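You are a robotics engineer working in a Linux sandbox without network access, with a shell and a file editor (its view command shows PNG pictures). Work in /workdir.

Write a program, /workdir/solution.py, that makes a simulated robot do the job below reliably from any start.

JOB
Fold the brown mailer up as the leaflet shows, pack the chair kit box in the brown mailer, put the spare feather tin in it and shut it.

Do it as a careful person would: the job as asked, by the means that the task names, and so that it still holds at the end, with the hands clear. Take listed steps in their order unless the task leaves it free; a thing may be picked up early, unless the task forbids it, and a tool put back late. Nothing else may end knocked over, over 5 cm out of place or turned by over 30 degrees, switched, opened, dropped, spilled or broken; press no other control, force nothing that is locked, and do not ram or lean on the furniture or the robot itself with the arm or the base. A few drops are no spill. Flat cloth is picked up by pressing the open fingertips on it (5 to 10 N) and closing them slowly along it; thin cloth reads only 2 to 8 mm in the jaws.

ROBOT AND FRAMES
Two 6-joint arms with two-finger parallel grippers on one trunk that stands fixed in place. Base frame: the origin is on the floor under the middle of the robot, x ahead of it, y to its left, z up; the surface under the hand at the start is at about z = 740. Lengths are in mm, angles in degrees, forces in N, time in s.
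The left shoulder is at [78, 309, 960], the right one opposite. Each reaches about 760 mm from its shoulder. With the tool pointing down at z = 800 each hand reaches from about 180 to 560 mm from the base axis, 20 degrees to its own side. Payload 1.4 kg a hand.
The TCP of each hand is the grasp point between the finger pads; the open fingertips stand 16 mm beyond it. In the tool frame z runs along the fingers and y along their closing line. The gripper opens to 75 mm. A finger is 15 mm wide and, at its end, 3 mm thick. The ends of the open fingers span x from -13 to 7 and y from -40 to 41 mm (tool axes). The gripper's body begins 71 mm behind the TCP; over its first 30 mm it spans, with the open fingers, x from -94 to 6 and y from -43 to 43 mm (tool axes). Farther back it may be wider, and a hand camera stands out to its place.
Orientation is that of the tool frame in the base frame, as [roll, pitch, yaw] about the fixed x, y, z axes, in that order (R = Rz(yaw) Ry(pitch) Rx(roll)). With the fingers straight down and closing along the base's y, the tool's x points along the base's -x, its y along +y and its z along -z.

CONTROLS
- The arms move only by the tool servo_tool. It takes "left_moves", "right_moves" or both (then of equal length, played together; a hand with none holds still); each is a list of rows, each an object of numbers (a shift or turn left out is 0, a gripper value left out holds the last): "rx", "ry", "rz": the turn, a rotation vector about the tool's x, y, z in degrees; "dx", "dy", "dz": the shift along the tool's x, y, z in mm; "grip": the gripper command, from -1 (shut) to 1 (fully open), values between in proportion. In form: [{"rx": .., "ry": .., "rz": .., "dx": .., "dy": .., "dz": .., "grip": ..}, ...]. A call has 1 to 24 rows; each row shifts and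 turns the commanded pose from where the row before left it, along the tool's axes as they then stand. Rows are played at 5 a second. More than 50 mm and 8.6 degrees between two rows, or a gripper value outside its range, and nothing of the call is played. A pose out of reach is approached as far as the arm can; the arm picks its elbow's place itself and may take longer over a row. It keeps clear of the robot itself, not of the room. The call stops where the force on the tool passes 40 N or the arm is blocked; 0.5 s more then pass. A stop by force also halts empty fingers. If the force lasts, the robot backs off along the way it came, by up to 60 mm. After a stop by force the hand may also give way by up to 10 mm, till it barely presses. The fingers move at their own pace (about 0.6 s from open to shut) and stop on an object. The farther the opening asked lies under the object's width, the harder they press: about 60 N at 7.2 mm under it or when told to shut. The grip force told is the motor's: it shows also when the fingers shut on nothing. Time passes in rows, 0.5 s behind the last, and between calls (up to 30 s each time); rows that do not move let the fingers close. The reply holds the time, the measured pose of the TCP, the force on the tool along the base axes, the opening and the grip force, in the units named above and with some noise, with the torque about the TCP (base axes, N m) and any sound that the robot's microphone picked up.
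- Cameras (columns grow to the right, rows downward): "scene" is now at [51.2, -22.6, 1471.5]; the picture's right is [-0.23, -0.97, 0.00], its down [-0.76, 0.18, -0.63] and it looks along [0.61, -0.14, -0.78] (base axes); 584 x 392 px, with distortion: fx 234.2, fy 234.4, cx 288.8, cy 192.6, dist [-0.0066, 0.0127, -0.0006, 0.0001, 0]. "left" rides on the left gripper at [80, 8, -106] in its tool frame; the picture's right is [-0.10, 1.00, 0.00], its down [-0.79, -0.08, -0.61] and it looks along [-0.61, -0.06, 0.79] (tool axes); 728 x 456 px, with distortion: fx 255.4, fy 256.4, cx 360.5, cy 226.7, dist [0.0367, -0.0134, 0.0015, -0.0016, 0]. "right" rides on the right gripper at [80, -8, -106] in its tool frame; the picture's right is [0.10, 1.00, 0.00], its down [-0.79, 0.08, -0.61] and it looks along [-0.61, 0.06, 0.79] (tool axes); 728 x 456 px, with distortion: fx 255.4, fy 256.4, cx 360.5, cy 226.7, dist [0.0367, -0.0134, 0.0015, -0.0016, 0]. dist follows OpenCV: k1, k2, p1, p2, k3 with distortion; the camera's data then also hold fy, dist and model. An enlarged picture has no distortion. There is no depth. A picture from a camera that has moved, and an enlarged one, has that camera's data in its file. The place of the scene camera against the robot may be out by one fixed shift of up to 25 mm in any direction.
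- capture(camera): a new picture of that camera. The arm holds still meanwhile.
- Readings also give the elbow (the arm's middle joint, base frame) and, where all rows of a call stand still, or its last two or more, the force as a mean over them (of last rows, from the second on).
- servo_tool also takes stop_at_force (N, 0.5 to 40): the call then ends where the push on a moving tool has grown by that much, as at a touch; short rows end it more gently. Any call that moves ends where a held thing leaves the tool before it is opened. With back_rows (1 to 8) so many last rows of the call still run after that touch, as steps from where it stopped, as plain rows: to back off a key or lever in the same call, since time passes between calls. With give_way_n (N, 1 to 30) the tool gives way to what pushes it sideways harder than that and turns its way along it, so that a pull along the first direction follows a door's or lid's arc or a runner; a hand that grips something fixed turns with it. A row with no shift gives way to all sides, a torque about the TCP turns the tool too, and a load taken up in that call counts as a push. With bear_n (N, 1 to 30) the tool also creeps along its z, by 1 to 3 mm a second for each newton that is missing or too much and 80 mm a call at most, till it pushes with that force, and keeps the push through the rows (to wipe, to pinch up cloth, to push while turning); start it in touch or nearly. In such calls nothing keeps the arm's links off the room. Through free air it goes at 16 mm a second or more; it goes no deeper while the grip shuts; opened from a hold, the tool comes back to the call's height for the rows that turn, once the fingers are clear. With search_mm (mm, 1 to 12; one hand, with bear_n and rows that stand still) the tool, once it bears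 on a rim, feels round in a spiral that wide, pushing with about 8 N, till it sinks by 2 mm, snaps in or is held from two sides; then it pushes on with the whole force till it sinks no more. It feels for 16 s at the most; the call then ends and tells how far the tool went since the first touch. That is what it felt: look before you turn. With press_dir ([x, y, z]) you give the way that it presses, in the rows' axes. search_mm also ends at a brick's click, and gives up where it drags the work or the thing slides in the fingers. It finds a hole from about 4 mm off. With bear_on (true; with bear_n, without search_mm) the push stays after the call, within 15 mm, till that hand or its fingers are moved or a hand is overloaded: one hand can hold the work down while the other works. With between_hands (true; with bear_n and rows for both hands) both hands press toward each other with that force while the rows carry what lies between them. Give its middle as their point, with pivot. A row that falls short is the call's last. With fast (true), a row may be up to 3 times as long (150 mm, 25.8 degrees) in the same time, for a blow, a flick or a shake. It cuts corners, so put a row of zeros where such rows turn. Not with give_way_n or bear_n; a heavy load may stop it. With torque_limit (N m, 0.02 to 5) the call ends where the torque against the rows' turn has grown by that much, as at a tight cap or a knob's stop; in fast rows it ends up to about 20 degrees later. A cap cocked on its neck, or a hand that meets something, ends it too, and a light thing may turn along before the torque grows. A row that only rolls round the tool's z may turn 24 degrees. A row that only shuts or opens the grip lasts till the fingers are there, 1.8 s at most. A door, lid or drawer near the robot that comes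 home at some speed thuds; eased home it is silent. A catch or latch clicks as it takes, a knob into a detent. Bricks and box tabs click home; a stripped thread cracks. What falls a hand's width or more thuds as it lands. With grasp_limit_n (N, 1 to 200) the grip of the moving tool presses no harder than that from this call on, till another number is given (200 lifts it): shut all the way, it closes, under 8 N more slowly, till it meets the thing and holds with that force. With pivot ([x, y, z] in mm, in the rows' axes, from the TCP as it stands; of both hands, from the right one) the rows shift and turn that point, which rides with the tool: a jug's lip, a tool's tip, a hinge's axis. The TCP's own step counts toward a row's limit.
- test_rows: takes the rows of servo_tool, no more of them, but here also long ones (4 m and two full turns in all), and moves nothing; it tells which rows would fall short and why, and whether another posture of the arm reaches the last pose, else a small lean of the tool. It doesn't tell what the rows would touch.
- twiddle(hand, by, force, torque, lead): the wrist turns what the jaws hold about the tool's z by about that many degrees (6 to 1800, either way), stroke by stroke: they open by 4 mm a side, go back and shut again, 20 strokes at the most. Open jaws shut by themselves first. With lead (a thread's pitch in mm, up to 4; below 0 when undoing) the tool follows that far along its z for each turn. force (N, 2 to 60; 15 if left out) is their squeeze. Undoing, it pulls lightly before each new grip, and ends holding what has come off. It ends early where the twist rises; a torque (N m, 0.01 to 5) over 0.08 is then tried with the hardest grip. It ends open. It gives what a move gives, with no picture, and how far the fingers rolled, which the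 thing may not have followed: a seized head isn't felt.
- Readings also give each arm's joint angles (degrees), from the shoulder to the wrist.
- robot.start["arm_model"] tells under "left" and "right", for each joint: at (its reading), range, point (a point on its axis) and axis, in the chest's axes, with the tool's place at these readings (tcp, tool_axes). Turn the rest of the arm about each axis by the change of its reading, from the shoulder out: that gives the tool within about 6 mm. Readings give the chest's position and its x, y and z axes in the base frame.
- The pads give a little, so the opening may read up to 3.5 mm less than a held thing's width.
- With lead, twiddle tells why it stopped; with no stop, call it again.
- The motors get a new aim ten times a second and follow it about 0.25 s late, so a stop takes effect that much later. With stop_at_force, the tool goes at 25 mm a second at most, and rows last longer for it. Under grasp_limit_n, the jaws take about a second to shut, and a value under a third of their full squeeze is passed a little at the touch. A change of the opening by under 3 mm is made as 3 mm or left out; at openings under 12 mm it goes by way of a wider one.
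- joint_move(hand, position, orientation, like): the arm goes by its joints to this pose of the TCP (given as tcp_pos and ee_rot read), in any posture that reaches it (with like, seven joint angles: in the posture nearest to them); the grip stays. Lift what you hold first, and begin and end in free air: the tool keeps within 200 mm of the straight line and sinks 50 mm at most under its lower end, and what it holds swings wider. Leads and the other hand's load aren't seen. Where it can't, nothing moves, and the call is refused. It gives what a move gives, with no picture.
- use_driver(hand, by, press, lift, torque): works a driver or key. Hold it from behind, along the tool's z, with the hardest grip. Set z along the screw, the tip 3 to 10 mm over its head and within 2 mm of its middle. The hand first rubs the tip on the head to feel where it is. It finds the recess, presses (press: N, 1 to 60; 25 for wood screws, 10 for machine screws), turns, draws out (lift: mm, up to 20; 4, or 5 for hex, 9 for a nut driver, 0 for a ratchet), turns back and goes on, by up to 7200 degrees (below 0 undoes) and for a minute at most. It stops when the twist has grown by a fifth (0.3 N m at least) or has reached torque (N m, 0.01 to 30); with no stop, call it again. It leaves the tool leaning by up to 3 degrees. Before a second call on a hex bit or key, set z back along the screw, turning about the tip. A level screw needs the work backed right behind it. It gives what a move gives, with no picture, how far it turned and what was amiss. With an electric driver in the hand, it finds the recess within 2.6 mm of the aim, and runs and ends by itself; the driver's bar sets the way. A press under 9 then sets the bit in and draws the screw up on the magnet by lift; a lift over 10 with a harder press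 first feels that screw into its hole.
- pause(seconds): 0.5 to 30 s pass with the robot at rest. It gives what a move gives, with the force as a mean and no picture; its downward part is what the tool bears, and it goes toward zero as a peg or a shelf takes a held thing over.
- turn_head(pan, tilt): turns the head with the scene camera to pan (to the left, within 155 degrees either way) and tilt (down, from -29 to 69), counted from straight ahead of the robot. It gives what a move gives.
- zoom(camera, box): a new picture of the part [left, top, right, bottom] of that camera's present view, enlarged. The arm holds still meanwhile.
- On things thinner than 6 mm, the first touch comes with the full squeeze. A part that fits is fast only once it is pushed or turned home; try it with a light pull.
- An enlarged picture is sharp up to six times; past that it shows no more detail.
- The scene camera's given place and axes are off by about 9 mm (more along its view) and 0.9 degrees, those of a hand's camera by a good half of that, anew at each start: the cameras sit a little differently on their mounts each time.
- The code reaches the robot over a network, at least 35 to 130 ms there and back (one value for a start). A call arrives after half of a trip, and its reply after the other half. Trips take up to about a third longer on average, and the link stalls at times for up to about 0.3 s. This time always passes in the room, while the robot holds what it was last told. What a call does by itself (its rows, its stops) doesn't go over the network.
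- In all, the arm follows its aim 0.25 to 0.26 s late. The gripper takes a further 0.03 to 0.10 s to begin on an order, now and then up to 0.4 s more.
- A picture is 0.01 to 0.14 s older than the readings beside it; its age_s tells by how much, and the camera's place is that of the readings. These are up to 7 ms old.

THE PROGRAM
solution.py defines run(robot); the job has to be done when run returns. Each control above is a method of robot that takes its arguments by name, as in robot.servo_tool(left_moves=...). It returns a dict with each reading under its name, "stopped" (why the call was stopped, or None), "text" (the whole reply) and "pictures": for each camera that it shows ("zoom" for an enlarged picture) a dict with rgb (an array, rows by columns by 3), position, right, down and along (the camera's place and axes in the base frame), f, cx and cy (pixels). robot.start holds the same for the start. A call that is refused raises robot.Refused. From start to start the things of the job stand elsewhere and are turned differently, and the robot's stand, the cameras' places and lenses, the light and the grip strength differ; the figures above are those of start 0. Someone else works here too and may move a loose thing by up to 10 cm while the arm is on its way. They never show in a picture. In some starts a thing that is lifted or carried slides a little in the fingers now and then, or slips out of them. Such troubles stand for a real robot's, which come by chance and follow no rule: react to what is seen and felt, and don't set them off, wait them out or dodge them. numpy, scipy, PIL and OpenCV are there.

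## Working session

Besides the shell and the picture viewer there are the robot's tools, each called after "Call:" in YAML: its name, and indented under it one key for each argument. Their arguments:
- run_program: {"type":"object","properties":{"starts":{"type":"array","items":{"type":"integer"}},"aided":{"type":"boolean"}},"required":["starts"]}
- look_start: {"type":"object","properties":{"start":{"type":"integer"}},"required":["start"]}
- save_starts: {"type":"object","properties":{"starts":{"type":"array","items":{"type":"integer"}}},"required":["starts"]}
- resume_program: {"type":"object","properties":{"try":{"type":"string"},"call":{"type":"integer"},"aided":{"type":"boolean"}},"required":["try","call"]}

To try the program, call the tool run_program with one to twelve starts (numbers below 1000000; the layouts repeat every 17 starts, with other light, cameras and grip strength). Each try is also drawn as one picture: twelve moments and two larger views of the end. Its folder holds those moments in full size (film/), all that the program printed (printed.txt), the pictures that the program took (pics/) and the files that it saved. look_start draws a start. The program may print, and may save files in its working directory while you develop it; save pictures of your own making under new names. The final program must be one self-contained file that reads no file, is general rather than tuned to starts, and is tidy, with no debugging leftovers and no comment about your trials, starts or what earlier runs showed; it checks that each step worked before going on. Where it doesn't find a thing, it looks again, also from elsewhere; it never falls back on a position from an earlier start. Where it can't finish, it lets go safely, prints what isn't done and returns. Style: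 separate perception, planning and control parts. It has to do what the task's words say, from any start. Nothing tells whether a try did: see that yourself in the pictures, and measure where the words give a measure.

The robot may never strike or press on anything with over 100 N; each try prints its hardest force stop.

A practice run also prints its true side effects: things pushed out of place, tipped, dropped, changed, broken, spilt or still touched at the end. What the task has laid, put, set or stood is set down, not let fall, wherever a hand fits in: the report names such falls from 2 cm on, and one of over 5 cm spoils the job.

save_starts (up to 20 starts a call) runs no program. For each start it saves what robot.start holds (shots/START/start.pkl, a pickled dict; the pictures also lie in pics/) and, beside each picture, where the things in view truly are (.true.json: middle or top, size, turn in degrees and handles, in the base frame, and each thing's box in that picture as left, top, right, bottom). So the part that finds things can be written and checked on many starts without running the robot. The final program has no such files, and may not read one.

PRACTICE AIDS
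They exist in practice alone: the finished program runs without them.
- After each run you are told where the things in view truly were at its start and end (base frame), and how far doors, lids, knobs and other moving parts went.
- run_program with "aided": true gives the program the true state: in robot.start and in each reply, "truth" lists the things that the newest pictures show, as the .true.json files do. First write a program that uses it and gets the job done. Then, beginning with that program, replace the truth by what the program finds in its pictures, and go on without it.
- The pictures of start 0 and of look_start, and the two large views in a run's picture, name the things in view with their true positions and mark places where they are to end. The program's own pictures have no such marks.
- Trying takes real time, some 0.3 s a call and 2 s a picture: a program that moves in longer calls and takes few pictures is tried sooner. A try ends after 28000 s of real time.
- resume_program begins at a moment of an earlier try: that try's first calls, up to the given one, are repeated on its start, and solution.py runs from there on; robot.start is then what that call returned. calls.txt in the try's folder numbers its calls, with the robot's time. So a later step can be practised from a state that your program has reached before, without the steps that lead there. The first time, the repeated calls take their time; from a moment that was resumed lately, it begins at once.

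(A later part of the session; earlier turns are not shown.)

```bash
cd /workdir; cat src/a_model.py
```

```text
"""Folds a die-cut mailer, packs the kit box and the tin in it and shuts it.

The file has five parts: models, perception, planning, control and the job itself.
Lengths are in mm, angles in degrees and forces in N. A pose is a pair (point, rotation matrix).
The mailer's frame lies under the middle of its base: u (x) runs towards the lid, v (y) to the left.
"""
import re
from collections import Counter, namedtuple
from contextlib import suppress
from functools import partial
from itertools import product

import cv2
import numpy as np
from scipy import ndimage
from scipy.optimize import least_squares
from scipy.spatial import ConvexHull, cKDTree
from scipy.spatial.transform import Rotation

# ======================================================================================
# Models: geometry, the arms and the mailer
# ======================================================================================

X, Y, Z = np.eye(3)
WORLD = np.zeros(3), np.eye(3)
TABLE_Z = 740.0
SIDE = {'left': 1, 'right': -1}
OTHER = {'left': 'right', 'right': 'left'}


class Trouble(Exception):
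    """A step could not be done as planned."""


class NoWay(Trouble):
    """A good cannot be carried from where it lies to where it should go."""


def vec(*a):
    return np.array(a, float)


def sind(a):
    return np.sin(np.radians(a))


def cosd(a):
    return np.cos(np.radians(a))


def norm(v):
    return np.linalg.norm(v, axis=-1)


def wrap(a, period=360):
    return (a + period / 2) % period - period / 2


def rot(axis, deg):
    """Rotation about a unit axis; deg may be an array."""
    K = np.array([[0, -axis[2], axis[1]], [axis[2], 0, -axis[0]], [-axis[1], axis[0], 0]], float)
    a = np.radians(deg)[..., None, None]
    return np.eye(3) + np.sin(a) * K + (1 - np.cos(a)) * (K @ K)


def from_rvec(v):
    return Rotation.from_rotvec(np.radians(v)).as_matrix()


def rvec(R):
    return np.degrees(Rotation.from_matrix(R).as_rotvec())


def turn(R, v):
    return (R @ np.asarray(v)[..., None])[..., 0]


def tr(R):
    return np.swapaxes(R, -1, -2)


def chain(a, b):
    return a[0] + turn(a[1], b[0]), a[1] @ b[1]


def inverse(a):
    return -turn(tr(a[1]), a[0]), tr(a[1])


def apply(pose, points):
    return points @ tr(pose[1]) + pose[0][..., None, :]


def on_table(spot):
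    """The pose of a spot (x, y, yaw) on the table, or of an array of them."""
    spot = np.asarray(spot, float)
    return spot * [1, 1, 0] + TABLE_Z * Z, rot(Z, spot[..., 2])


def apart(a, b):
    """How far spots are from each other, a degree counting as three millimetres."""
    return norm((a - b) * [1, 1, 3])


def mesh(*axes):
    return np.stack(np.meshgrid(*axes, indexing='ij'), -1).reshape(-1, len(axes)).astype(float)


def between(a, b, t):
    return a[0] + (b[0] - a[0]) * t, a[1] @ from_rvec(rvec(a[1].T @ b[1]) * t)


def steps_needed(a, b, step, degrees):
    return max(1, int(np.ceil(max(norm(b[0] - a[0]) / step, norm(rvec(a[1].T @ b[1])) / degrees))))


def box_gap(points, half):
    """Signed distance from a box about the origin."""
    d = np.abs(points) - half
    return norm(np.maximum(d, 0)) + np.minimum(d.max(-1), 0)


def tool(azimuth, tilt, roll=0):
    """Fingers pointing down and leaning by tilt towards the azimuth; at roll 0 the camera trails."""
    return rot(Z, azimuth) @ rot(Y, 180 - tilt) @ rot(Z, roll)


# ---------------------------------------------------------------- arms

TIP = vec(0.5, 0, 16)
JOINT_RANGE = np.array([[-148, 173], [-88, 118], [26, 168], [-88, 88], [2, 178], [-118, 118]], float)
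JOINT_STIFFNESS = vec(85, 70, 75, 18, 19, 20)
FLANGE = vec(44, 0, 166.3)
TOOL_AXES = np.array([[0, 0, 1], [0, 1, 0], [-1, 0, 0]], float)
PLATE = mesh(range(60, 161, 20), range(-420, 421, 20), [856])
UPPER_ARM, FOREARM = 264, np.hypot(245, 60)
Posture = namedtuple('Posture', 'p R joints axes')


def shoulder(hand):
    return vec(60, 300 * SIDE[hand], 960)


def forward(hand, q):
    """The tool's pose and the joints' places and axes; q may be an array of joint vectors."""
    s = SIDE[hand]
    R1 = rot(Z, -s * q[..., 0])
    R2, R3 = R1 @ rot(Y, q[..., 1]), R1 @ rot(Y, q[..., 1] + q[..., 2] - 90)
    R4 = R3 @ rot(Y, q[..., 3])
    R5 = R4 @ rot(Z, s * (q[..., 4] - 90))
    R = R5 @ rot(X, -s * q[..., 5]) @ TOOL_AXES
    p2 = shoulder(hand) + R1 @ [20, 0, 0]
    p3 = p2 + R2 @ [0, 0, UPPER_ARM]
    p4 = p3 + R3 @ [245, 0, 60]
    p5 = p4 + R4 @ [74, 0, 0]
    pitch = R1[..., 1]
    return Posture(p5 + R @ FLANGE, R, np.stack([p2 - R1 @ [20, 0, 0], p2, p3, p4, p5, p5], -2),
                   np.stack([-s * R1[..., 2], pitch, pitch, pitch, s * R4[..., 2], -s * R5[..., 0]], -2))


def solve(hand, pose):
    """Joint angles for a pose; beyond reach the arm is stretched, which JOINT_RANGE rules out."""
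    s, (p, R) = SIDE[hand], pose
    w = p - R @ FLANGE - shoulder(hand)
    pan = np.degrees(np.arctan2(w[..., 1], w[..., 0]))
    z = turn(rot(Z, -pan), R[..., 2])
    yaw = np.degrees(np.arcsin(np.clip(z[..., 1], -1, 1)))
    dip = np.degrees(np.arctan2(-z[..., 2], z[..., 0]))
    out, up = np.hypot(w[..., 0], w[..., 1]) - 20 - 74 * cosd(dip), w[..., 2] + 74 * sind(dip)
    d = np.hypot(out, up)
    inner = np.degrees(np.arccos(np.clip((UPPER_ARM ** 2 + FOREARM ** 2 - d * d) / (2 * UPPER_ARM * FOREARM), -1, 1)))
    lift = np.degrees(np.arccos(np.clip((UPPER_ARM ** 2 + d * d - FOREARM ** 2) / (2 * UPPER_ARM * d), -1, 1)))
    q2 = np.degrees(np.arctan2(out, up)) - lift
    q3 = 180 - inner + np.degrees(np.arctan2(60, 245))
    roll = tr(rot(Z, pan) @ rot(Y, dip) @ rot(Z, yaw)) @ R @ TOOL_AXES.T
    q6 = -s * np.degrees(np.arctan2(roll[..., 2, 1], roll[..., 1, 1]))
    return np.stack([-s * pan, q2, q3, wrap(dip - q2 - q3 + 90), 90 + s * yaw, q6], -1)


def joint_margin(q):
    return np.minimum(q - JOINT_RANGE[:, 0], JOINT_RANGE[:, 1] - q).min(-1)


def levers(posture, point):
    """How a point of the tool moves with each joint, in metres per radian."""
    return np.cross(posture.axes, point[..., None, :] - posture.joints) / 1000


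def gravity_torque(posture):
    J, torque = posture.joints, 0
    links = [(1.47, (J[..., 1, :] + J[..., 2, :]) / 2), (0.98, (J[..., 2, :] + J[..., 3, :]) / 2),
             (0.47, (J[..., 3, :] + J[..., 4, :]) / 2), (0.4, J[..., 4, :]), (0.7, posture.p + posture.R @ [-40, 0, -85])]
    for last, (mass, centre) in enumerate(links, 1):
        torque = torque - 9.81 * mass * levers(posture, centre)[..., 2] * (np.arange(6) <= last)
    return torque


def pressing(hand, q, contact, force):
    """The joint aim at which the soft arm, held at q, pushes with that force at the tool's point."""
    posture = forward(hand, q)
    return q + np.degrees(turn(levers(posture, posture.p + posture.R @ contact), force) / JOINT_STIFFNESS)


class Calibration:
    """Where a hand and its camera truly are at given joint readings."""
    # Joint offsets, sag per N m, play, the camera's mount (shift, turn) and the arm's base (shift, turn).
    USUAL = np.array([[0] * 6, [0, .06, .06, .4, .3, .05], [0] * 6, [0] * 6, [0] * 6], float)
    SPREAD = np.array([[1, 1, 1, 2.5, 2.5, 2.5], [.01, .05, .05, .3, .3, .3], [.01, .15, .15, .3, .3, .3],
                       [4, 4, 4, .5, .5, .5], [25, 25, 25, 1.2, 1.2, 1.2]], float)
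    MIDDLE = vec(350, -100, TABLE_Z)

    def __init__(self, hand, values=USUAL):
        self.hand, self.values, self.fitted = hand, values, values is not self.USUAL
        R = from_rvec(values[4, 3:])
        self.base = self.MIDDLE - R @ self.MIDDLE + values[4, :3], R

    def shifted(self, shift):
        """The same calibration in a world frame whose coordinates are larger by shift."""
        return Calibration(self.hand, self.values + np.r_[np.zeros(24), shift, 0, 0, 0].reshape(5, 6))

    def posture(self, q):
        g = gravity_torque(forward(self.hand, q))
        raw = forward(self.hand, q + self.values[0] + self.values[1] * g + self.values[2] * np.tanh(g / .05))
        return Posture(*chain(self.base, raw[:2]), apply(self.base, raw.joints), raw.axes @ self.base[1].T)

    def joints_for(self, pose):
        """The joint readings at which the tool truly is at this pose."""
        goal = solve(self.hand, chain(inverse(self.base), pose))
        q = goal - self.values[0]
        for _ in range(2):
            g = gravity_torque(forward(self.hand, q))
            q = goal - self.values[0] - self.values[1] * g - self.values[2] * np.tanh(g / .05)
        return q

    def camera(self, q, mount):
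        """The hand camera's pose, given its nominal pose in the tool frame."""
        return chain(self.posture(q)[:2], (mount[0] + self.values[3, :3], from_rvec(self.values[3, 3:]) @ mount[1]))


def skin(corners, step):
    """Points spread over the convex hull of the corners."""
    corners, points = np.array(corners, float), []
    for a, b, c in corners[ConvexHull(corners).simplices]:
        n = int(max(norm(b - a), norm(c - a), norm(c - b)) / step) + 1
        i, j = np.mgrid[:n + 1, :n + 1]
        points.append(a + np.outer(i[i + j <= n] / n, b - a) + np.outer(j[i + j <= n] / n, c - a))
    points = np.vstack([corners] + points)
    return np.vstack([corners, points[np.unique(np.round(points / step), axis=0, return_index=True)[1]]])


# Cross sections of a finger: z, the x of its back, its thickness.
FINGER_SECTIONS = [(16, -5, 2.5), (-11, -26, 7), (-32, -46, 15), (-43, -66, 19), (-49, -93, 22), (-65, -93, 25)]
FINGER_CORNERS = np.array([[(x, y, z) for x in (back, 6) for y in (0, thick)] for z, back, thick in FINGER_SECTIONS], float)
BODY_CORNERS = np.array([(x, y, z) for x in (-94, 6) for y in (-43, 43) for z in (-65, -101)], float)
SKINS = {True: (np.vstack([skin(FINGER_CORNERS[i:i + 2].reshape(-1, 3), step) for i, step in enumerate((6, 8, 12, 14, 14))]),
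                skin(BODY_CORNERS, 14)),
         False: (FINGER_CORNERS[[0, 1, 2, 4]].reshape(-1, 3), skin(BODY_CORNERS, 45))}
LINK_RADII = np.r_[[9] * 5, 21, [35] * 3, [39] * 3, [36] * 3, [38] * 8]
ARM_BALLS = 17


def link_balls(hand, posture):
    """Centres of the balls that stand for the camera, the wrist and the forearm."""
    def line(a, b, n):
        return np.moveaxis(np.linspace(a, b, n), 0, -2)
    elbow, wrist, hub = (posture.joints[..., i, :] for i in (2, 3, 4))
    pitch, motor, z = posture.axes[..., 3, :], posture.axes[..., 4, :] * SIDE[hand], posture.R[..., 2]
    camera = apply(posture, np.linspace([0, 0, -121], [86, 8 * SIDE[hand], -121], 6))
    return np.concatenate([camera, line(hub + 35 * motor, hub + 80 * motor, 3), line(wrist - 18 * pitch, wrist + 18 * pitch, 3),
                           line(hub - 10 * z, hub + 60 * z, 3), line(wrist, elbow, 8)], -2)


def arm_shape(hand, posture, width, fine=False):
    """Points and radii that cover the hand and the forearm."""
    finger, body = SKINS[fine]
    finger = finger + Y * width / 2
    points = apply(posture, np.vstack([finger, finger * [1, -1, 1], body]))
    return np.concatenate([points, link_balls(hand, posture)], -2), np.r_[np.zeros(points.shape[-2]), LINK_RADII]


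def plate_gap(points):
    return box_gap(points - [0, 0, 824], [162, 431, 32])


def trunk_gap(hand, q, width):
    """How far a joint aim stays from the zone that the robot keeps free around its own body."""
    points, radii = arm_shape(hand, forward(hand, q), width)
    points, radii = points[..., :-8, :], np.maximum(radii[:-8] - 6, 0)
    column = np.hypot(np.hypot(points[..., 0] - 35, np.abs(points[..., 1]) - 300),
                      np.maximum(np.abs(points[..., 2] - 921) - 71, 0)) - 80
    return (np.minimum(plate_gap(points), column) - radii).min(-1) - 4


# ---------------------------------------------------------------- the mailer

CARD = 3.0
WALL = 65.0
Panel = namedtuple('Panel', 'outline parent hinge axis')


def mirrored(half):
    return half + [(u, -v) for u, v in half[::-1]]


def cut_panels():
    """The panels of the flat blank. Those of the two sides are named (part, +1) and (part, -1)."""
    def strip(u, v0, v1):
        return [(-u, v0), (u, v0), (u, v1), (-u, v1)]
    panels = {
        'base': Panel(strip(51.5, -103.3, 103.3), None, None, None),
        'front': Panel(mirrored([(-116.4, 100), (-51.5, 100)]), 'base', vec(-51.5, 0, 1.5), Y),
        'back': Panel(mirrored([(51.5, 100), (116.5, 100)]), 'base', vec(51.5, 0, 1.5), -Y),
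        'lid': Panel(mirrored([(116.5, 92.3), (216.3, 92.3)]), 'back', vec(116.5, 0, 1.5), -Y),
        'tuck': Panel(mirrored([(216.3, 87.2), (251.8, 87.2), (260.8, 85.4), (268.5, 80.4), (273.5, 72.8), (275.3, 63.9)]),
                      'lid', vec(216.3, 0, 1.5), -Y)}
    ear = [(54.9, 100), (114.5, 100), (113, 121.7), (98.3, 146.8), (59.1, 146.8), (54.9, 141)]
    inner = [(-48.5, 175.2), (48.5, 175.2), (45.7, 237.2), (10, 237.2), (8.2, 240.5), (-8.2, 240.5), (-10, 237.2), (-45.7, 237.2)]
    wing = [(120.4, 92.3), (120.4, 100), (124.7, 110.6), (130.4, 119.5), (137.6, 128.1), (147.8, 137.4), (161.7, 147.7),
            (190.1, 147.7), (209.4, 92.3)]
    for s in (1, -1):
        for name, outline, parent, hinge in (
                ('front ear', [(-u, v) for u, v in ear], 'front', 100), ('back ear', ear, 'back', 100),
                ('outer', strip(52.8, 103.3, 168.4), 'base', 103.3), ('top', strip(48.5, 168.4, 175.2), ('outer', s), 168.4),
                ('inner', inner, ('top', s), 175.2), ('wing', wing, 'lid', 92.3)):
            panels[name, s] = Panel([(u, s * v) for u, v in outline], parent, vec(0, s * hinge, 1.5), s * X)
    return panels


def outline_distances(outline):
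    """Distance from a panel's outline on a 1 mm grid over the blank, zero inside."""
    outside = np.ones((600, 520), np.uint8)
    cv2.fillPoly(outside, [np.round((np.array(outline) + [180, 300]) * 16).astype(np.int32)], 0, shift=4)
    return ndimage.distance_transform_edt(outside).astype(np.float32)


PANELS = cut_panels()
PANEL_DISTANCE = np.array([outline_distances(panel.outline) for panel in PANELS.values()])
HALF_OUTLINE = [(-105.7, 0), (-107.1, 5.4), (-111, 9.4), (-116.4, 10.9), (-116.4, 100), (-114.5, 100), (-113, 121.7),
                (-98.3, 146.8), (-59.1, 146.8), (-52.8, 146.8), (-52.8, 168.4), (-48.5, 168.4), (-45.7, 237.2), (-10, 237.2),
                (-8.2, 240.5), (8.2, 240.5), (10, 237.2), (45.7, 237.2), (48.5, 168.4), (52.8, 168.4), (52.8, 146.8),
                (59.1, 146.8), (98.3, 146.8), (113, 121.7), (114.5, 100)] \
    + PANELS['wing', 1].outline[1:] + [(216.3, 92.3)] + PANELS['tuck'].outline[:6]
BLANK_OUTLINE = np.array(mirrored(HALF_OUTLINE)[:-1])
KIT_SIZE, TIN_SIZE = vec(105, 46, 22), vec(45, 45, 19)


SIDE_PARTS = 'outer', 'top', 'inner'


def locked_side(s):
    """The hinge angles that a finished side wall holds fast."""
    return {'front': 90, 'back': 90, ('front ear', s): 90, ('back ear', s): 90, ('outer', s): 90, ('top', s): 82, ('inner', s): 97}


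def is_locked(angles, s):
    return angles.get(('outer', s), 0) > 82 and angles.get(('top', s), 0) + angles.get(('inner', s), 0) > 160


def springy(angles, reach):
    """The hinges that a touch may have moved, each with this reach."""
    if angles.get('back', 0) < 3:
        return {'front': reach}
    open_sides = [s for s in (1, -1) if not is_locked(angles, s)]
    names = [*product(('front ear', 'back ear'), open_sides)] + ['front', 'back'] * (len(open_sides) == 2)
    names += [(part, s) for s in open_sides for part in SIDE_PARTS if angles.get(('outer', s), 0) > 15]
    creased = angles.get('tuck', 0) > 10 or abs(angles.get('lid', 0)) > 8
    wings = {('wing', s): reach if angles.get(('wing', s), 0) < 90 else reach / 3 for s in (1, -1)}
    return {'back': 2.5, **wings, **dict.fromkeys(names, reach), **dict.fromkeys(('lid', 'tuck'), reach if creased else reach / 5)}


def panel_poses(angles):
    """Where each panel is in the mailer's frame, given the hinge angles (0 if not given)."""
    poses = {'base': (np.zeros(3), np.eye(3))}
    for name, panel in PANELS.items():
        if panel.parent:
            R = rot(panel.axis, angles.get(name, 0))
            poses[name] = chain(poses[panel.parent], (panel.hinge - R @ panel.hinge, R))
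    return poses


def on_panel(angles, name, u, v, depth=1.5):
    """A point of the blank when folded (depth 0 is the outer face), and the way its inner face looks."""
    p, R = panel_poses(angles)[name]
    return p + R @ [u, v, depth], R[:, 2]


def stacked(poses):
    return np.array([p for p, R in poses.values()]), np.array([R for p, R in poses.values()])


def beside_outline(local):
    """For points given in each panel's own frame: how far they lie outside its outline."""
    rows = np.clip(local[..., 1] + 300.5, 0, 599).astype(int)
    columns = np.clip(local[..., 0] + 180.5, 0, 519).astype(int)
    return PANEL_DISTANCE[np.arange(len(PANELS))[:, None], rows, columns]


def card_gap(stack, points):
    """Distance of points in the mailer's frame from the nearest card."""
    local = (points - stack[0][:, None]) @ stack[1]
    return np.hypot(beside_outline(local), local[..., 2] - CARD / 2).min(0) - CARD / 2


def edge_samples(outline, step, shortest=0):
    """Points along an outline, and the outward normals there."""
    outline = np.array(outline, float)
    ahead = np.roll(outline, -1, 0)
    sense = np.sign(np.sum(outline[:, 0] * ahead[:, 1] - outline[:, 1] * ahead[:, 0]))
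    points, normals = [], []
    for a, b in zip(outline, ahead):
        length = norm(b - a)
        if length > shortest:
            n = max(1, int(length / step))
            points += [[*(a + (b - a) * (k + 0.5) / n), 0] for k in range(n)]
            normals += [vec(b[1] - a[1], a[0] - b[0], 0) * sense / length] * n
    return np.array(points), np.array(normals)



CARD_RIMS = {name: np.vstack([edge_samples(panel.outline, 30, 30)[0].reshape(-1, 3), np.pad(panel.outline, ((0, 0), (0, 1)))])
             for name, panel in PANELS.items()}


def card_points(angles):
    return np.vstack([apply(pose, CARD_RIMS[name]) for name, pose in panel_poses(angles).items()])
```

```bash
cd /workdir; sed -n '248,290p' src/c_plan.py; sed -n '1,80p' src/d_move.py; ls work
```

```text
        """The keys (in the world) that come down by rise, grasp a good and take it, low, along the best of these ends.

        An end is a list of points for the good and its azimuth at them, or None where any will do.
        Near the robot's body the hand may lean away from it.
        """
        options, turns = [], range(0, 360, 180 if name == 'kit' else 30)
        for points, final in ends:
            low = np.linspace(start + 30 * Z, points[0], 8)
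            low[1:-1, 0] = np.maximum(low[1:-1, 0], NEAR_BODY + np.interp(low[1:-1, 1], [100, 200], [-55, 35]))
            way, shares = [start, *low, *points[1:]], np.r_[0, np.linspace(0, 1, 8), np.ones(len(points) - 1)]
            for tilt, turned, lean in product((15, 0, 28), turns, (0, 7) if start[0] < NEAR_BODY + 50 else (0,)):
                azimuth = turned + (yaw if name == 'kit' else final or 0)
                for spin in (0, 40, -40) if final is None else wrap(final - azimuth) + np.array([0, 360, -360]):
                    keys = [grasp_key(point, azimuth + spin * t, tilt, lean * (1 - t)) for point, t in zip(way, shares)]
                    cost = abs(spin) / 60 + norm(np.diff(way, axis=0)).sum() / 150 + (tilt > 20) * 2 + lean / 2
                    options.append(([shifted(keys[0], rise)] + keys, cost))
        poses = [np.array([[key[i] for key in keys] for keys, cost in options]) for i in (0, 1)]
        q = self.calibration.joints_for((poses[0] - poses[1] @ TIP, poses[1]))
        costs = np.array([cost for keys, cost in options]) + norm(np.maximum(16 - joint_margin(q), 0))
        best = np.inf, None
        for i in np.argsort(costs)[:120]:
            if costs[i] < best[0] and min(*joint_margin(q[i]), *trunk_gap('left', q[i, :2], opening), *trunk_gap('left', q[i], RELEASE)) > 3:
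                gaps = np.r_[self.clearance(q[i, :2], opening), self.clearance(q[i, 2:], RELEASE)] + 10 * (poses[0][i, :, 2] < TABLE_Z + 20)
                gaps = np.r_[gaps, self.clearance((q[i, 2:-2] + q[i, 3:-1]) / 2, RELEASE)]
                if gaps.min() > 2:
                    best = min(best, (costs[i] + norm(np.maximum(16 - gaps, 0)), i))
        if best[1] is None:
            raise NoWay(f'no way was found to carry the {name}')
        return options[best[1]][0]


# ======================================================================================
# Control
# ======================================================================================

Aim = namedtuple('Aim', 'p R opening')


def row_between(a, b):
    values = np.r_[a.R.T @ (b.p - a.p), rvec(a.R.T @ b.R), np.clip(b.opening / 37.5 - 1, -1, 1)]
    return dict(zip(('dx', 'dy', 'dz', 'rx', 'ry', 'rz', 'grip'), values.tolist()))


def straight(a, b, step, degrees):
    n = steps_needed(a, b, step, degrees)
    return [Aim(*between(a, b, k / n), a.opening + (b.opening - a.opening) * k / n) for k in range(1, n + 1)]


class Rig:
    """Turns keys into rows. Rows are relative, so it keeps what each hand was last told."""

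    def __init__(self, robot):
        self.robot, self.reading, self.clicks, self.adrift = robot, robot.start, 0, set()
        self.calibrations = {hand: Calibration(hand) for hand in SIDE}
        self.aims = {hand: Aim(*self.pose(hand), self.width(hand)) for hand in SIDE}

    def pose(self, hand):
        return vec(*self.reading[hand + '_tcp_pos']), Rotation.from_euler('xyz', self.reading[hand + '_ee_rot'], degrees=True).as_matrix()

    def width(self, hand):
        return self.reading[hand + '_width']

    def posture(self, hand):
        return self.calibrations[hand].posture(solve(hand, self.pose(hand)))

    def shape(self, hand):
        return arm_shape(hand, self.posture(hand), self.width(hand), True)

    def in_sight(self):
        """Points and radii that cover what the scene camera sees of the robot."""
        upper_arms = [(np.linspace(*self.posture(hand).joints[1:3], 9), np.full(9, 40)) for hand in SIDE]
        return [*map(self.shape, SIDE), *upper_arms, (apply(self.calibrations['right'].base, PLATE), np.full(len(PLATE), 8))]

    def note(self, reply):
        self.reading = reply
        self.clicks += bool(re.search(r'heard.*click', reply['text']))
        return reply['text']

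    def pause(self, seconds):
        self.note(self.robot.pause(seconds=seconds))

    def play(self, hand, aims, pinching=False, slips=0, **options):
        """Plays the aims; card that slips out of a mere pinch is no reason to give up."""
        while aims:
            batch, aims = aims[:24], aims[24:]
            rows = [row_between(a, b) for a, b in zip([self.aims[hand]] + batch, batch)]
            text = self.note(self.robot.servo_tool(**{hand + '_moves': rows}, **options))
            self.aims[hand] = batch[-1]
            if self.reading['stopped']:
                holding, row = self.aims[OTHER[hand]], re.search(r'stopped in row (\d+)', text)
                self.aims = {h: Aim(*self.pose(h), min(self.aims[h].opening, self.width(h)) if h == hand else holding.opening) for h in SIDE}
                self.adrift.update(SIDE)
                if not (pinching and row and 'left the tool' in text and slips < 5):
                    raise Trouble(f'the {hand} hand was stopped: {self.reading["stopped"]}')
                slips, rest = slips + 1, batch[int(row.group(1)) - 1:] + aims
                self.play(OTHER[hand], straight(self.aims[OTHER[hand]], holding, 10, 5), True, slips)
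                aims = straight(self.aims[hand]._replace(opening=rest[0].opening), rest[0], 9, 5) + rest[1:]
            elif 'out of reach' in text:
                p, R = self.pose(hand)
                self.aims[hand] = Aim(batch[-1].p if 'short by 0.0 mm' in text else p, R, batch[-1].opening)
                self.adrift.add(hand)
                if aims or steps_needed(self.aims[hand], batch[-1], 25, 10) > 1:
                    raise Trouble(f'the {hand} hand fell short')

    def move(self, hand, keys, step=12, degrees=5, **options):
        """Through keys that are given in the world."""
        aims = [self.aims[hand]]
        for key in spread(list(keys), step, degrees):
            q = np.clip(joint_aim(self.calibrations[hand], key)[1], *JOINT_RANGE.T)
base.py
bodyS.pkl
cal.py
cal5.pkl
e1.py
e10.py
e2.py
e3.py
e4.py
e5.py
e6.py
e7.py
e8.py
e9.py
ed.py
exp1.py
exp1b.py
exp2.py
fast.py
final_copy.py
geom.py
hc.pkl
hc.py
kin.py
l.txt
last.sh
lay.pkl
lay.py
lib.py
lk.py
load.py
m1.png
m2.png
m_a.txt
m_b.txt
mk.sh
mkset.py
mock.py
mont.py
o.txt
o1.txt
o2.txt
plot.py
pose5.pkl
r.txt
rect_raw.png
set5.pkl
sw_neg.txt
sweep.sh
t.py
t1.py
t2.py
t3.py
t4.py
t5.py
t6.py
views5.pkl
vis.py
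x1.py
z.sh
```

```bash
cd /workdir; cat src/z_dev.py; cat work/lk.py | head -80; cat build.sh; ls runs/121_start96
```

```text
# ---------------------------------------------------------------- DEV TAIL
import pickle, time, glob, os, traceback
np.set_printoptions(precision=1, suppress=True, linewidth=190)
DEV = dict(n=0, truth=None, G=None, states={}, log=[], t0=time.time())
def pname(n):
    w=n.replace('brown mailer','').split();s={'left':1,'right':-1}.get(w[0]);r=' '.join(w[1:] if s else w)
    r={'front wall':'front','back wall':'back','tuck flap':'tuck','outer wall':'outer','wall top':'top','inner wall':'inner','lid wing':'wing'}.get(r,r)
    return (r,s) if s else r
def short(n): return n[:2] if isinstance(n,str) else 'rl'[n[1]>0]+''.join(w[0] for w in n[0].split())
def tidy(s): return re.sub(r'\[ ','[',re.sub(r'\.(?=[ \]])','',re.sub(' +',' ',s)))
LOG=open('dev.txt','w')
def say(*a):
    LOG.write(tidy(' '.join(map(str,a)))+'\n');LOG.flush()
class Spy:
    def __init__(s,robot): s.r=robot;s.start=robot.start;s.Refused=robot.Refused
    def __getattr__(s,name):
        def call(**k):
            DEV['n']+=1;r=getattr(s.r,name)(**k)
            if r.get('truth'):
                DEV['truth']=r['truth']
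                for t in r['truth']:
                    if 'brown' not in t['name'] and 'centre' in t:
                        c=vec(*t['centre']);o=DEV.setdefault(t['name'],c)
                        if norm(c-o)>1.6 and not DEV.get('carrying'): say('   MOVED',DEV['n'],t['name'],o,c-o);DEV[t['name']]=c
            if 'time_s' in r: DEV['time']=r['time_s']
            if name=='joint_move': say('   anchor',DEV['n'],k['hand'],vec(*r[k['hand']+'_tcp_pos'])-k['position'],r['stopped'])
            if name=='servo_tool':
                for l in r['text'].split('\n'):
                    if re.search('stopped|heard|out of reach|refused',l): say('   >>',DEV['n'],l[:170])
            return r
        return call
def truth_spot(name='brown mailer'):
    t=[t for t in DEV['truth'] or [] if t['name']==name]
    if not t: return None
    s=vec(*t[0]['centre'][:2],t[0]['yaw']+90*(name=='brown mailer'))
    if DEV['G'] is None: return s
    return vec(*chain(DEV['G'],on_table(s))[0][:2],wrap(s[2]+rvec(DEV['G'][1])[2]))
def truth_angles(): return {pname(t['name']):t['now'] for t in DEV['truth'] or [] if 'now' in t}
def report(eyes):
    T=truth_angles();s=truth_spot();o=[]
    for n in PANELS:
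        b=eyes.angles.get(n,0)
        if abs(b)>2 or abs(T.get(n,0))>2: o.append('%s%.0f'%(short(n),b)+('(%.0f)'%T[n] if n in T and abs(T[n]-b)>2.5 else '?'*(bool(T) and n not in T)))
    return '%s%s %s'%(eyes.spot.round(),'' if s is None else ' e%s'%(eyes.spot-s),' '.join(o))
_track=track_mailer
def track_mailer(*a):
    t=_track(*a);DEV['fits'].append('%.2f:%.0f'%(t.fit,t.score))
    v=a[0].view;pickle.dump(dict(n=DEV['n'],picture=v.picture if DEV.get('last')!=DEV['n'] else None,pose=v.pose,arms=DEV['arms'] if DEV.get('last')!=DEV['n'] else None,args=a[1:],got=tuple(t),ts=truth_spot(),ta=truth_angles()),LOOKS);LOOKS.flush();DEV['last']=DEV['n']
    return t
LOOKS=open('looks.pkl','wb')
DEV['fits']=[]
_look=Eyes.look
def look(s,*a,**k):
    DEV['fits']=[];DEV['arms']=[tuple(np.float32(x) for x in a) for a in s.rig.in_sight()]
    try: _look(s,*a,**k)
    finally: say('  look',DEV['n'],'/'.join(DEV['fits']),report(s))
Eyes.look=look
_survey=Eyes.survey
def survey(s,*a):
    try: _survey(s,*a)
    except Trouble as e: say('survey',a,e);raise
    t=truth_spot()
    if t is not None: DEV['G']=chain(on_table(s.spot),inverse(on_table(t)))
    say('survey',s.spot,'leaflet',s.room.leaflet,'table',s.room.table,s.room.goods)
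Eyes.survey=survey
_shift=Eyes.shift_world
def shift_world(s,d):
    _shift(s,d)
    if DEV['G'] is not None: DEV['G']=chain((d,np.eye(3)),DEV['G'])
Eyes.shift_world=shift_world
_good=spot_good
def spot_good(view,name,*a,**k):
    s,f=_good(view,name,*a,**k);t=truth_spot({'kit':'chair kit box','tin':'spare feather tin'}[name])
    say('   good',DEV['n'],name,s.round(),'%.2f'%f,'' if t is None else 'e%s'%vec(*(s-t)[:2],wrap(s[2]-t[2],180)*(name=='kit')));return s,f
_fit=fit_calibration
def fit_calibration(h,S):
    c,m=_fit(h,S);say('  cal',h,len(S),'misfit',m,'offsets',c.values[0],'base',c.values[4]);return c,m
_sight=Eyes.sighting
def sighting(s,h):
    try: return _sight(s,h)
    except Trouble as e: say('   sighting',DEV['n'],e);raise
Eyes.sighting=sighting
_play=Rig.play
def play(s,hand,aims,*a,**k):
    try: _play(s,hand,aims,*a,**k)
    finally:
        if DEV.get('eyes') is not None and DEV['eyes'].spot is not None:
            P=inverse(on_table(DEV['eyes'].spot));c=s.calibrations[hand];a=chain(P,c.posture(solve(hand,s.pose(hand)))[:2]);b=chain(P,c.posture(solve(hand,s.aims[hand][:2]))[:2])
            fr=[f for f in traceback.extract_stack() if f.name not in('play','move','grip','move_hold','travel','go','go_to')][-1]
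            say('     .',DEV['n'],fr.name,hand[0],len(aims),'tip',(a[0]+a[1]@TIP).round(),'lead',(b[0]+b[1]@TIP-a[0]-a[1]@TIP).round(),'%.1f'%norm(rvec(a[1].T@b[1])),'F',(P[1]@s.reading[hand+'_force']).round(),'w',s.width(hand))
Rig.play=play
for _n in ('take','carry','set_aside'):
    def _wrap(f,n):
        def g(s,*a): say('  ',n,DEV['n'],*[tuple(x) if isinstance(x,tuple) else x for x in a]);return f(s,*a)
        return g
    setattr(Hands,_n,_wrap(getattr(Hands,_n),_n))
_transfer=Hands.transfer
def transfer(s,*a):
    DEV['carrying']=True
    try: _transfer(s,*a)
    finally: DEV['carrying']=False
Hands.transfer=transfer
def plain(job,index):
    e,h=job.eyes,job.hands
    return dict(index=index,cal={k:c.values if c.fitted else None for k,c in job.rig.calibrations.items()},aims={k:tuple(a) for k,a in job.rig.aims.items()},
      reading={k:v for k,v in job.rig.reading.items() if k not in('pictures','truth')},mounts=e.mounts,fix=e.fix,wide=(e.wide.picture,e.wide.pose),spot=e.spot,angles=dict(e.angles),
      room=(e.room.table,e.room.leaflet,dict(e.room.goods)),hold=h.hold and (tuple(h.hold.clamp),)+tuple(h.hold[1:]),packed=dict(e.packed),laid=set(job.laid),clicks=(job.rig.clicks,dict(job.clicks_before)),G=DEV['G'])
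def restore(robot,S):
    job=Job.__new__(Job);real=robot.start;robot.start=dict(S['reading'],pictures={h:S['wide'][0] for h in SIDE});job.__init__(robot);e=job.eyes
    for k,v in S['cal'].items():
        if v is not None: job.rig.calibrations[k]=Calibration(k,v)
    job.rig.aims={k:Aim(*a) for k,a in S['aims'].items()};e.mounts,e.fix,e.spot,e.angles=S['mounts'],S['fix'],S['spot'],S['angles']
    e.wide=View(*S['wide']).balance(TABLE_MIDDLE);e.room=Room(*S['room'][:2]);e.room.goods=S['room'][2];job.hands=Hands(job.rig,e)
    job.hands.hold=S['hold'] and Hold(Clamp(*S['hold'][0]),*S['hold'][1:]);e.packed=S['packed'];job.laid=S.get('laid',set());DEV['G']=S['G'];job.rig.clicks,job.clicks_before=S.get('clicks',(0,{s:-1 for s in (1,-1) if is_locked(e.angles,s)}));return job
def run(robot):
    robot=Spy(robot);index=0
    if CFG.get('resume'):
        name,call=CFG['resume'];S=pickle.load(open(glob.glob('/workdir/runs/%s*/states.pkl'%name)[0],'rb'))[call];DEV['n']=call;job=restore(robot,S);index=S['index']
    else:
        job=Job(robot);job.survey()
    DEV['eyes']=job.eyes;titles=[st.title for st in job.steps()];fails=0
    def save(i): DEV['states'][DEV['n']]=plain(job,i);pickle.dump(DEV['states'],open('states.pkl','wb'))
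    def attempt(st):
        i=titles.index(st.title);save(i)
        if i>=CFG.get('until',99): raise SystemExit('until')
        def action():
            nonlocal fails
            say('STEP',i,st.title,'call',DEV['n'],'t=%s'%DEV.get('time'),'real %.0f'%(time.time()-DEV['t0']),job.eyes.packed or '');print(i,end=' ')
            try: st.action()
            except Trouble as e:
                say('TROUBLE',DEV['n'],e,[f.name for f in traceback.extract_tb(e.__traceback__)][2:]);fails+=1
                if fails>CFG.get('fails',99): raise SystemExit('trouble %s'%e)
                raise
        Job.attempt(job,st._replace(action=action))
    job.attempt=attempt
    try:
        if CFG.get('test'): return CFG['test'](job)
        job.work();save(99);print('TODO' if job.todo() else 'DONE',[st.title for st in job.todo()[:1]])
    except (Trouble,SystemExit) as e: print('GAVE UP',e);say('GAVE UP',e)
    except Exception as e: say(traceback.format_exc()[-900:]);raise
    say('END',DEV['n'],DEV.get('time'),'real %.0f'%(time.time()-DEV['t0']),report(job.eyes))
exec(open('/workdir/work/load.py').read())
def looks(run):
    out=[]
    for f in sorted(glob.glob('/workdir/runs/%s*/looks.pkl'%run)):
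        h=open(f,'rb')
        while True:
            try: d=pickle.load(h)
            except EOFError: break
            if d['picture'] is not None: out.append(dict(d,tracks=[],run=f.split('/')[-2]))
            out[-1]['tracks'].append((d['args'],d['got']))
    return out
def evid(d): return Evidence(View(d['picture'],d['pose']).balance(TABLE_MIDDLE),d['arms'],state(d['run'])[0]['room'][0])
def fmt(A,T={}): return ' '.join('%s%.0f'%(short(n)[:3],a)+('(%.0f)'%T[n] if n in T and abs(T[n]-a)>2.5 else '') for n,a in A.items() if abs(a)>2 or abs(T.get(n,0))>2)
def score(ev,spot,A):
    (s,),(w,)=ev.support(on_table(spot),ev.rim(spot,A),1.1);return '%.0f/%.0f=%.2f'%(s,w,s/(w+20))
#!/bin/bash
# usage: build.sh            -> final;   build.sh "dict(until=3)" -> dev
cd /workdir
python - "$1" <<'P'
import glob,sys
s='\n\n\n'.join(open(f).read().strip('\n') for f in sorted(glob.glob('src/[a-e]_*.py')))+'\n'
if sys.argv[1]: s+=open('src/z_dev.py').read()+'\n'+(sys.argv[1] if 'CFG' in sys.argv[1] else 'CFG = '+sys.argv[1])+'\n'
open('solution.py','w').write(s);compile(s,'solution.py','exec')
P
calls.txt
dev.txt
film
film.png
looks.pkl
pics
printed.txt
solution.py
states.pkl
```

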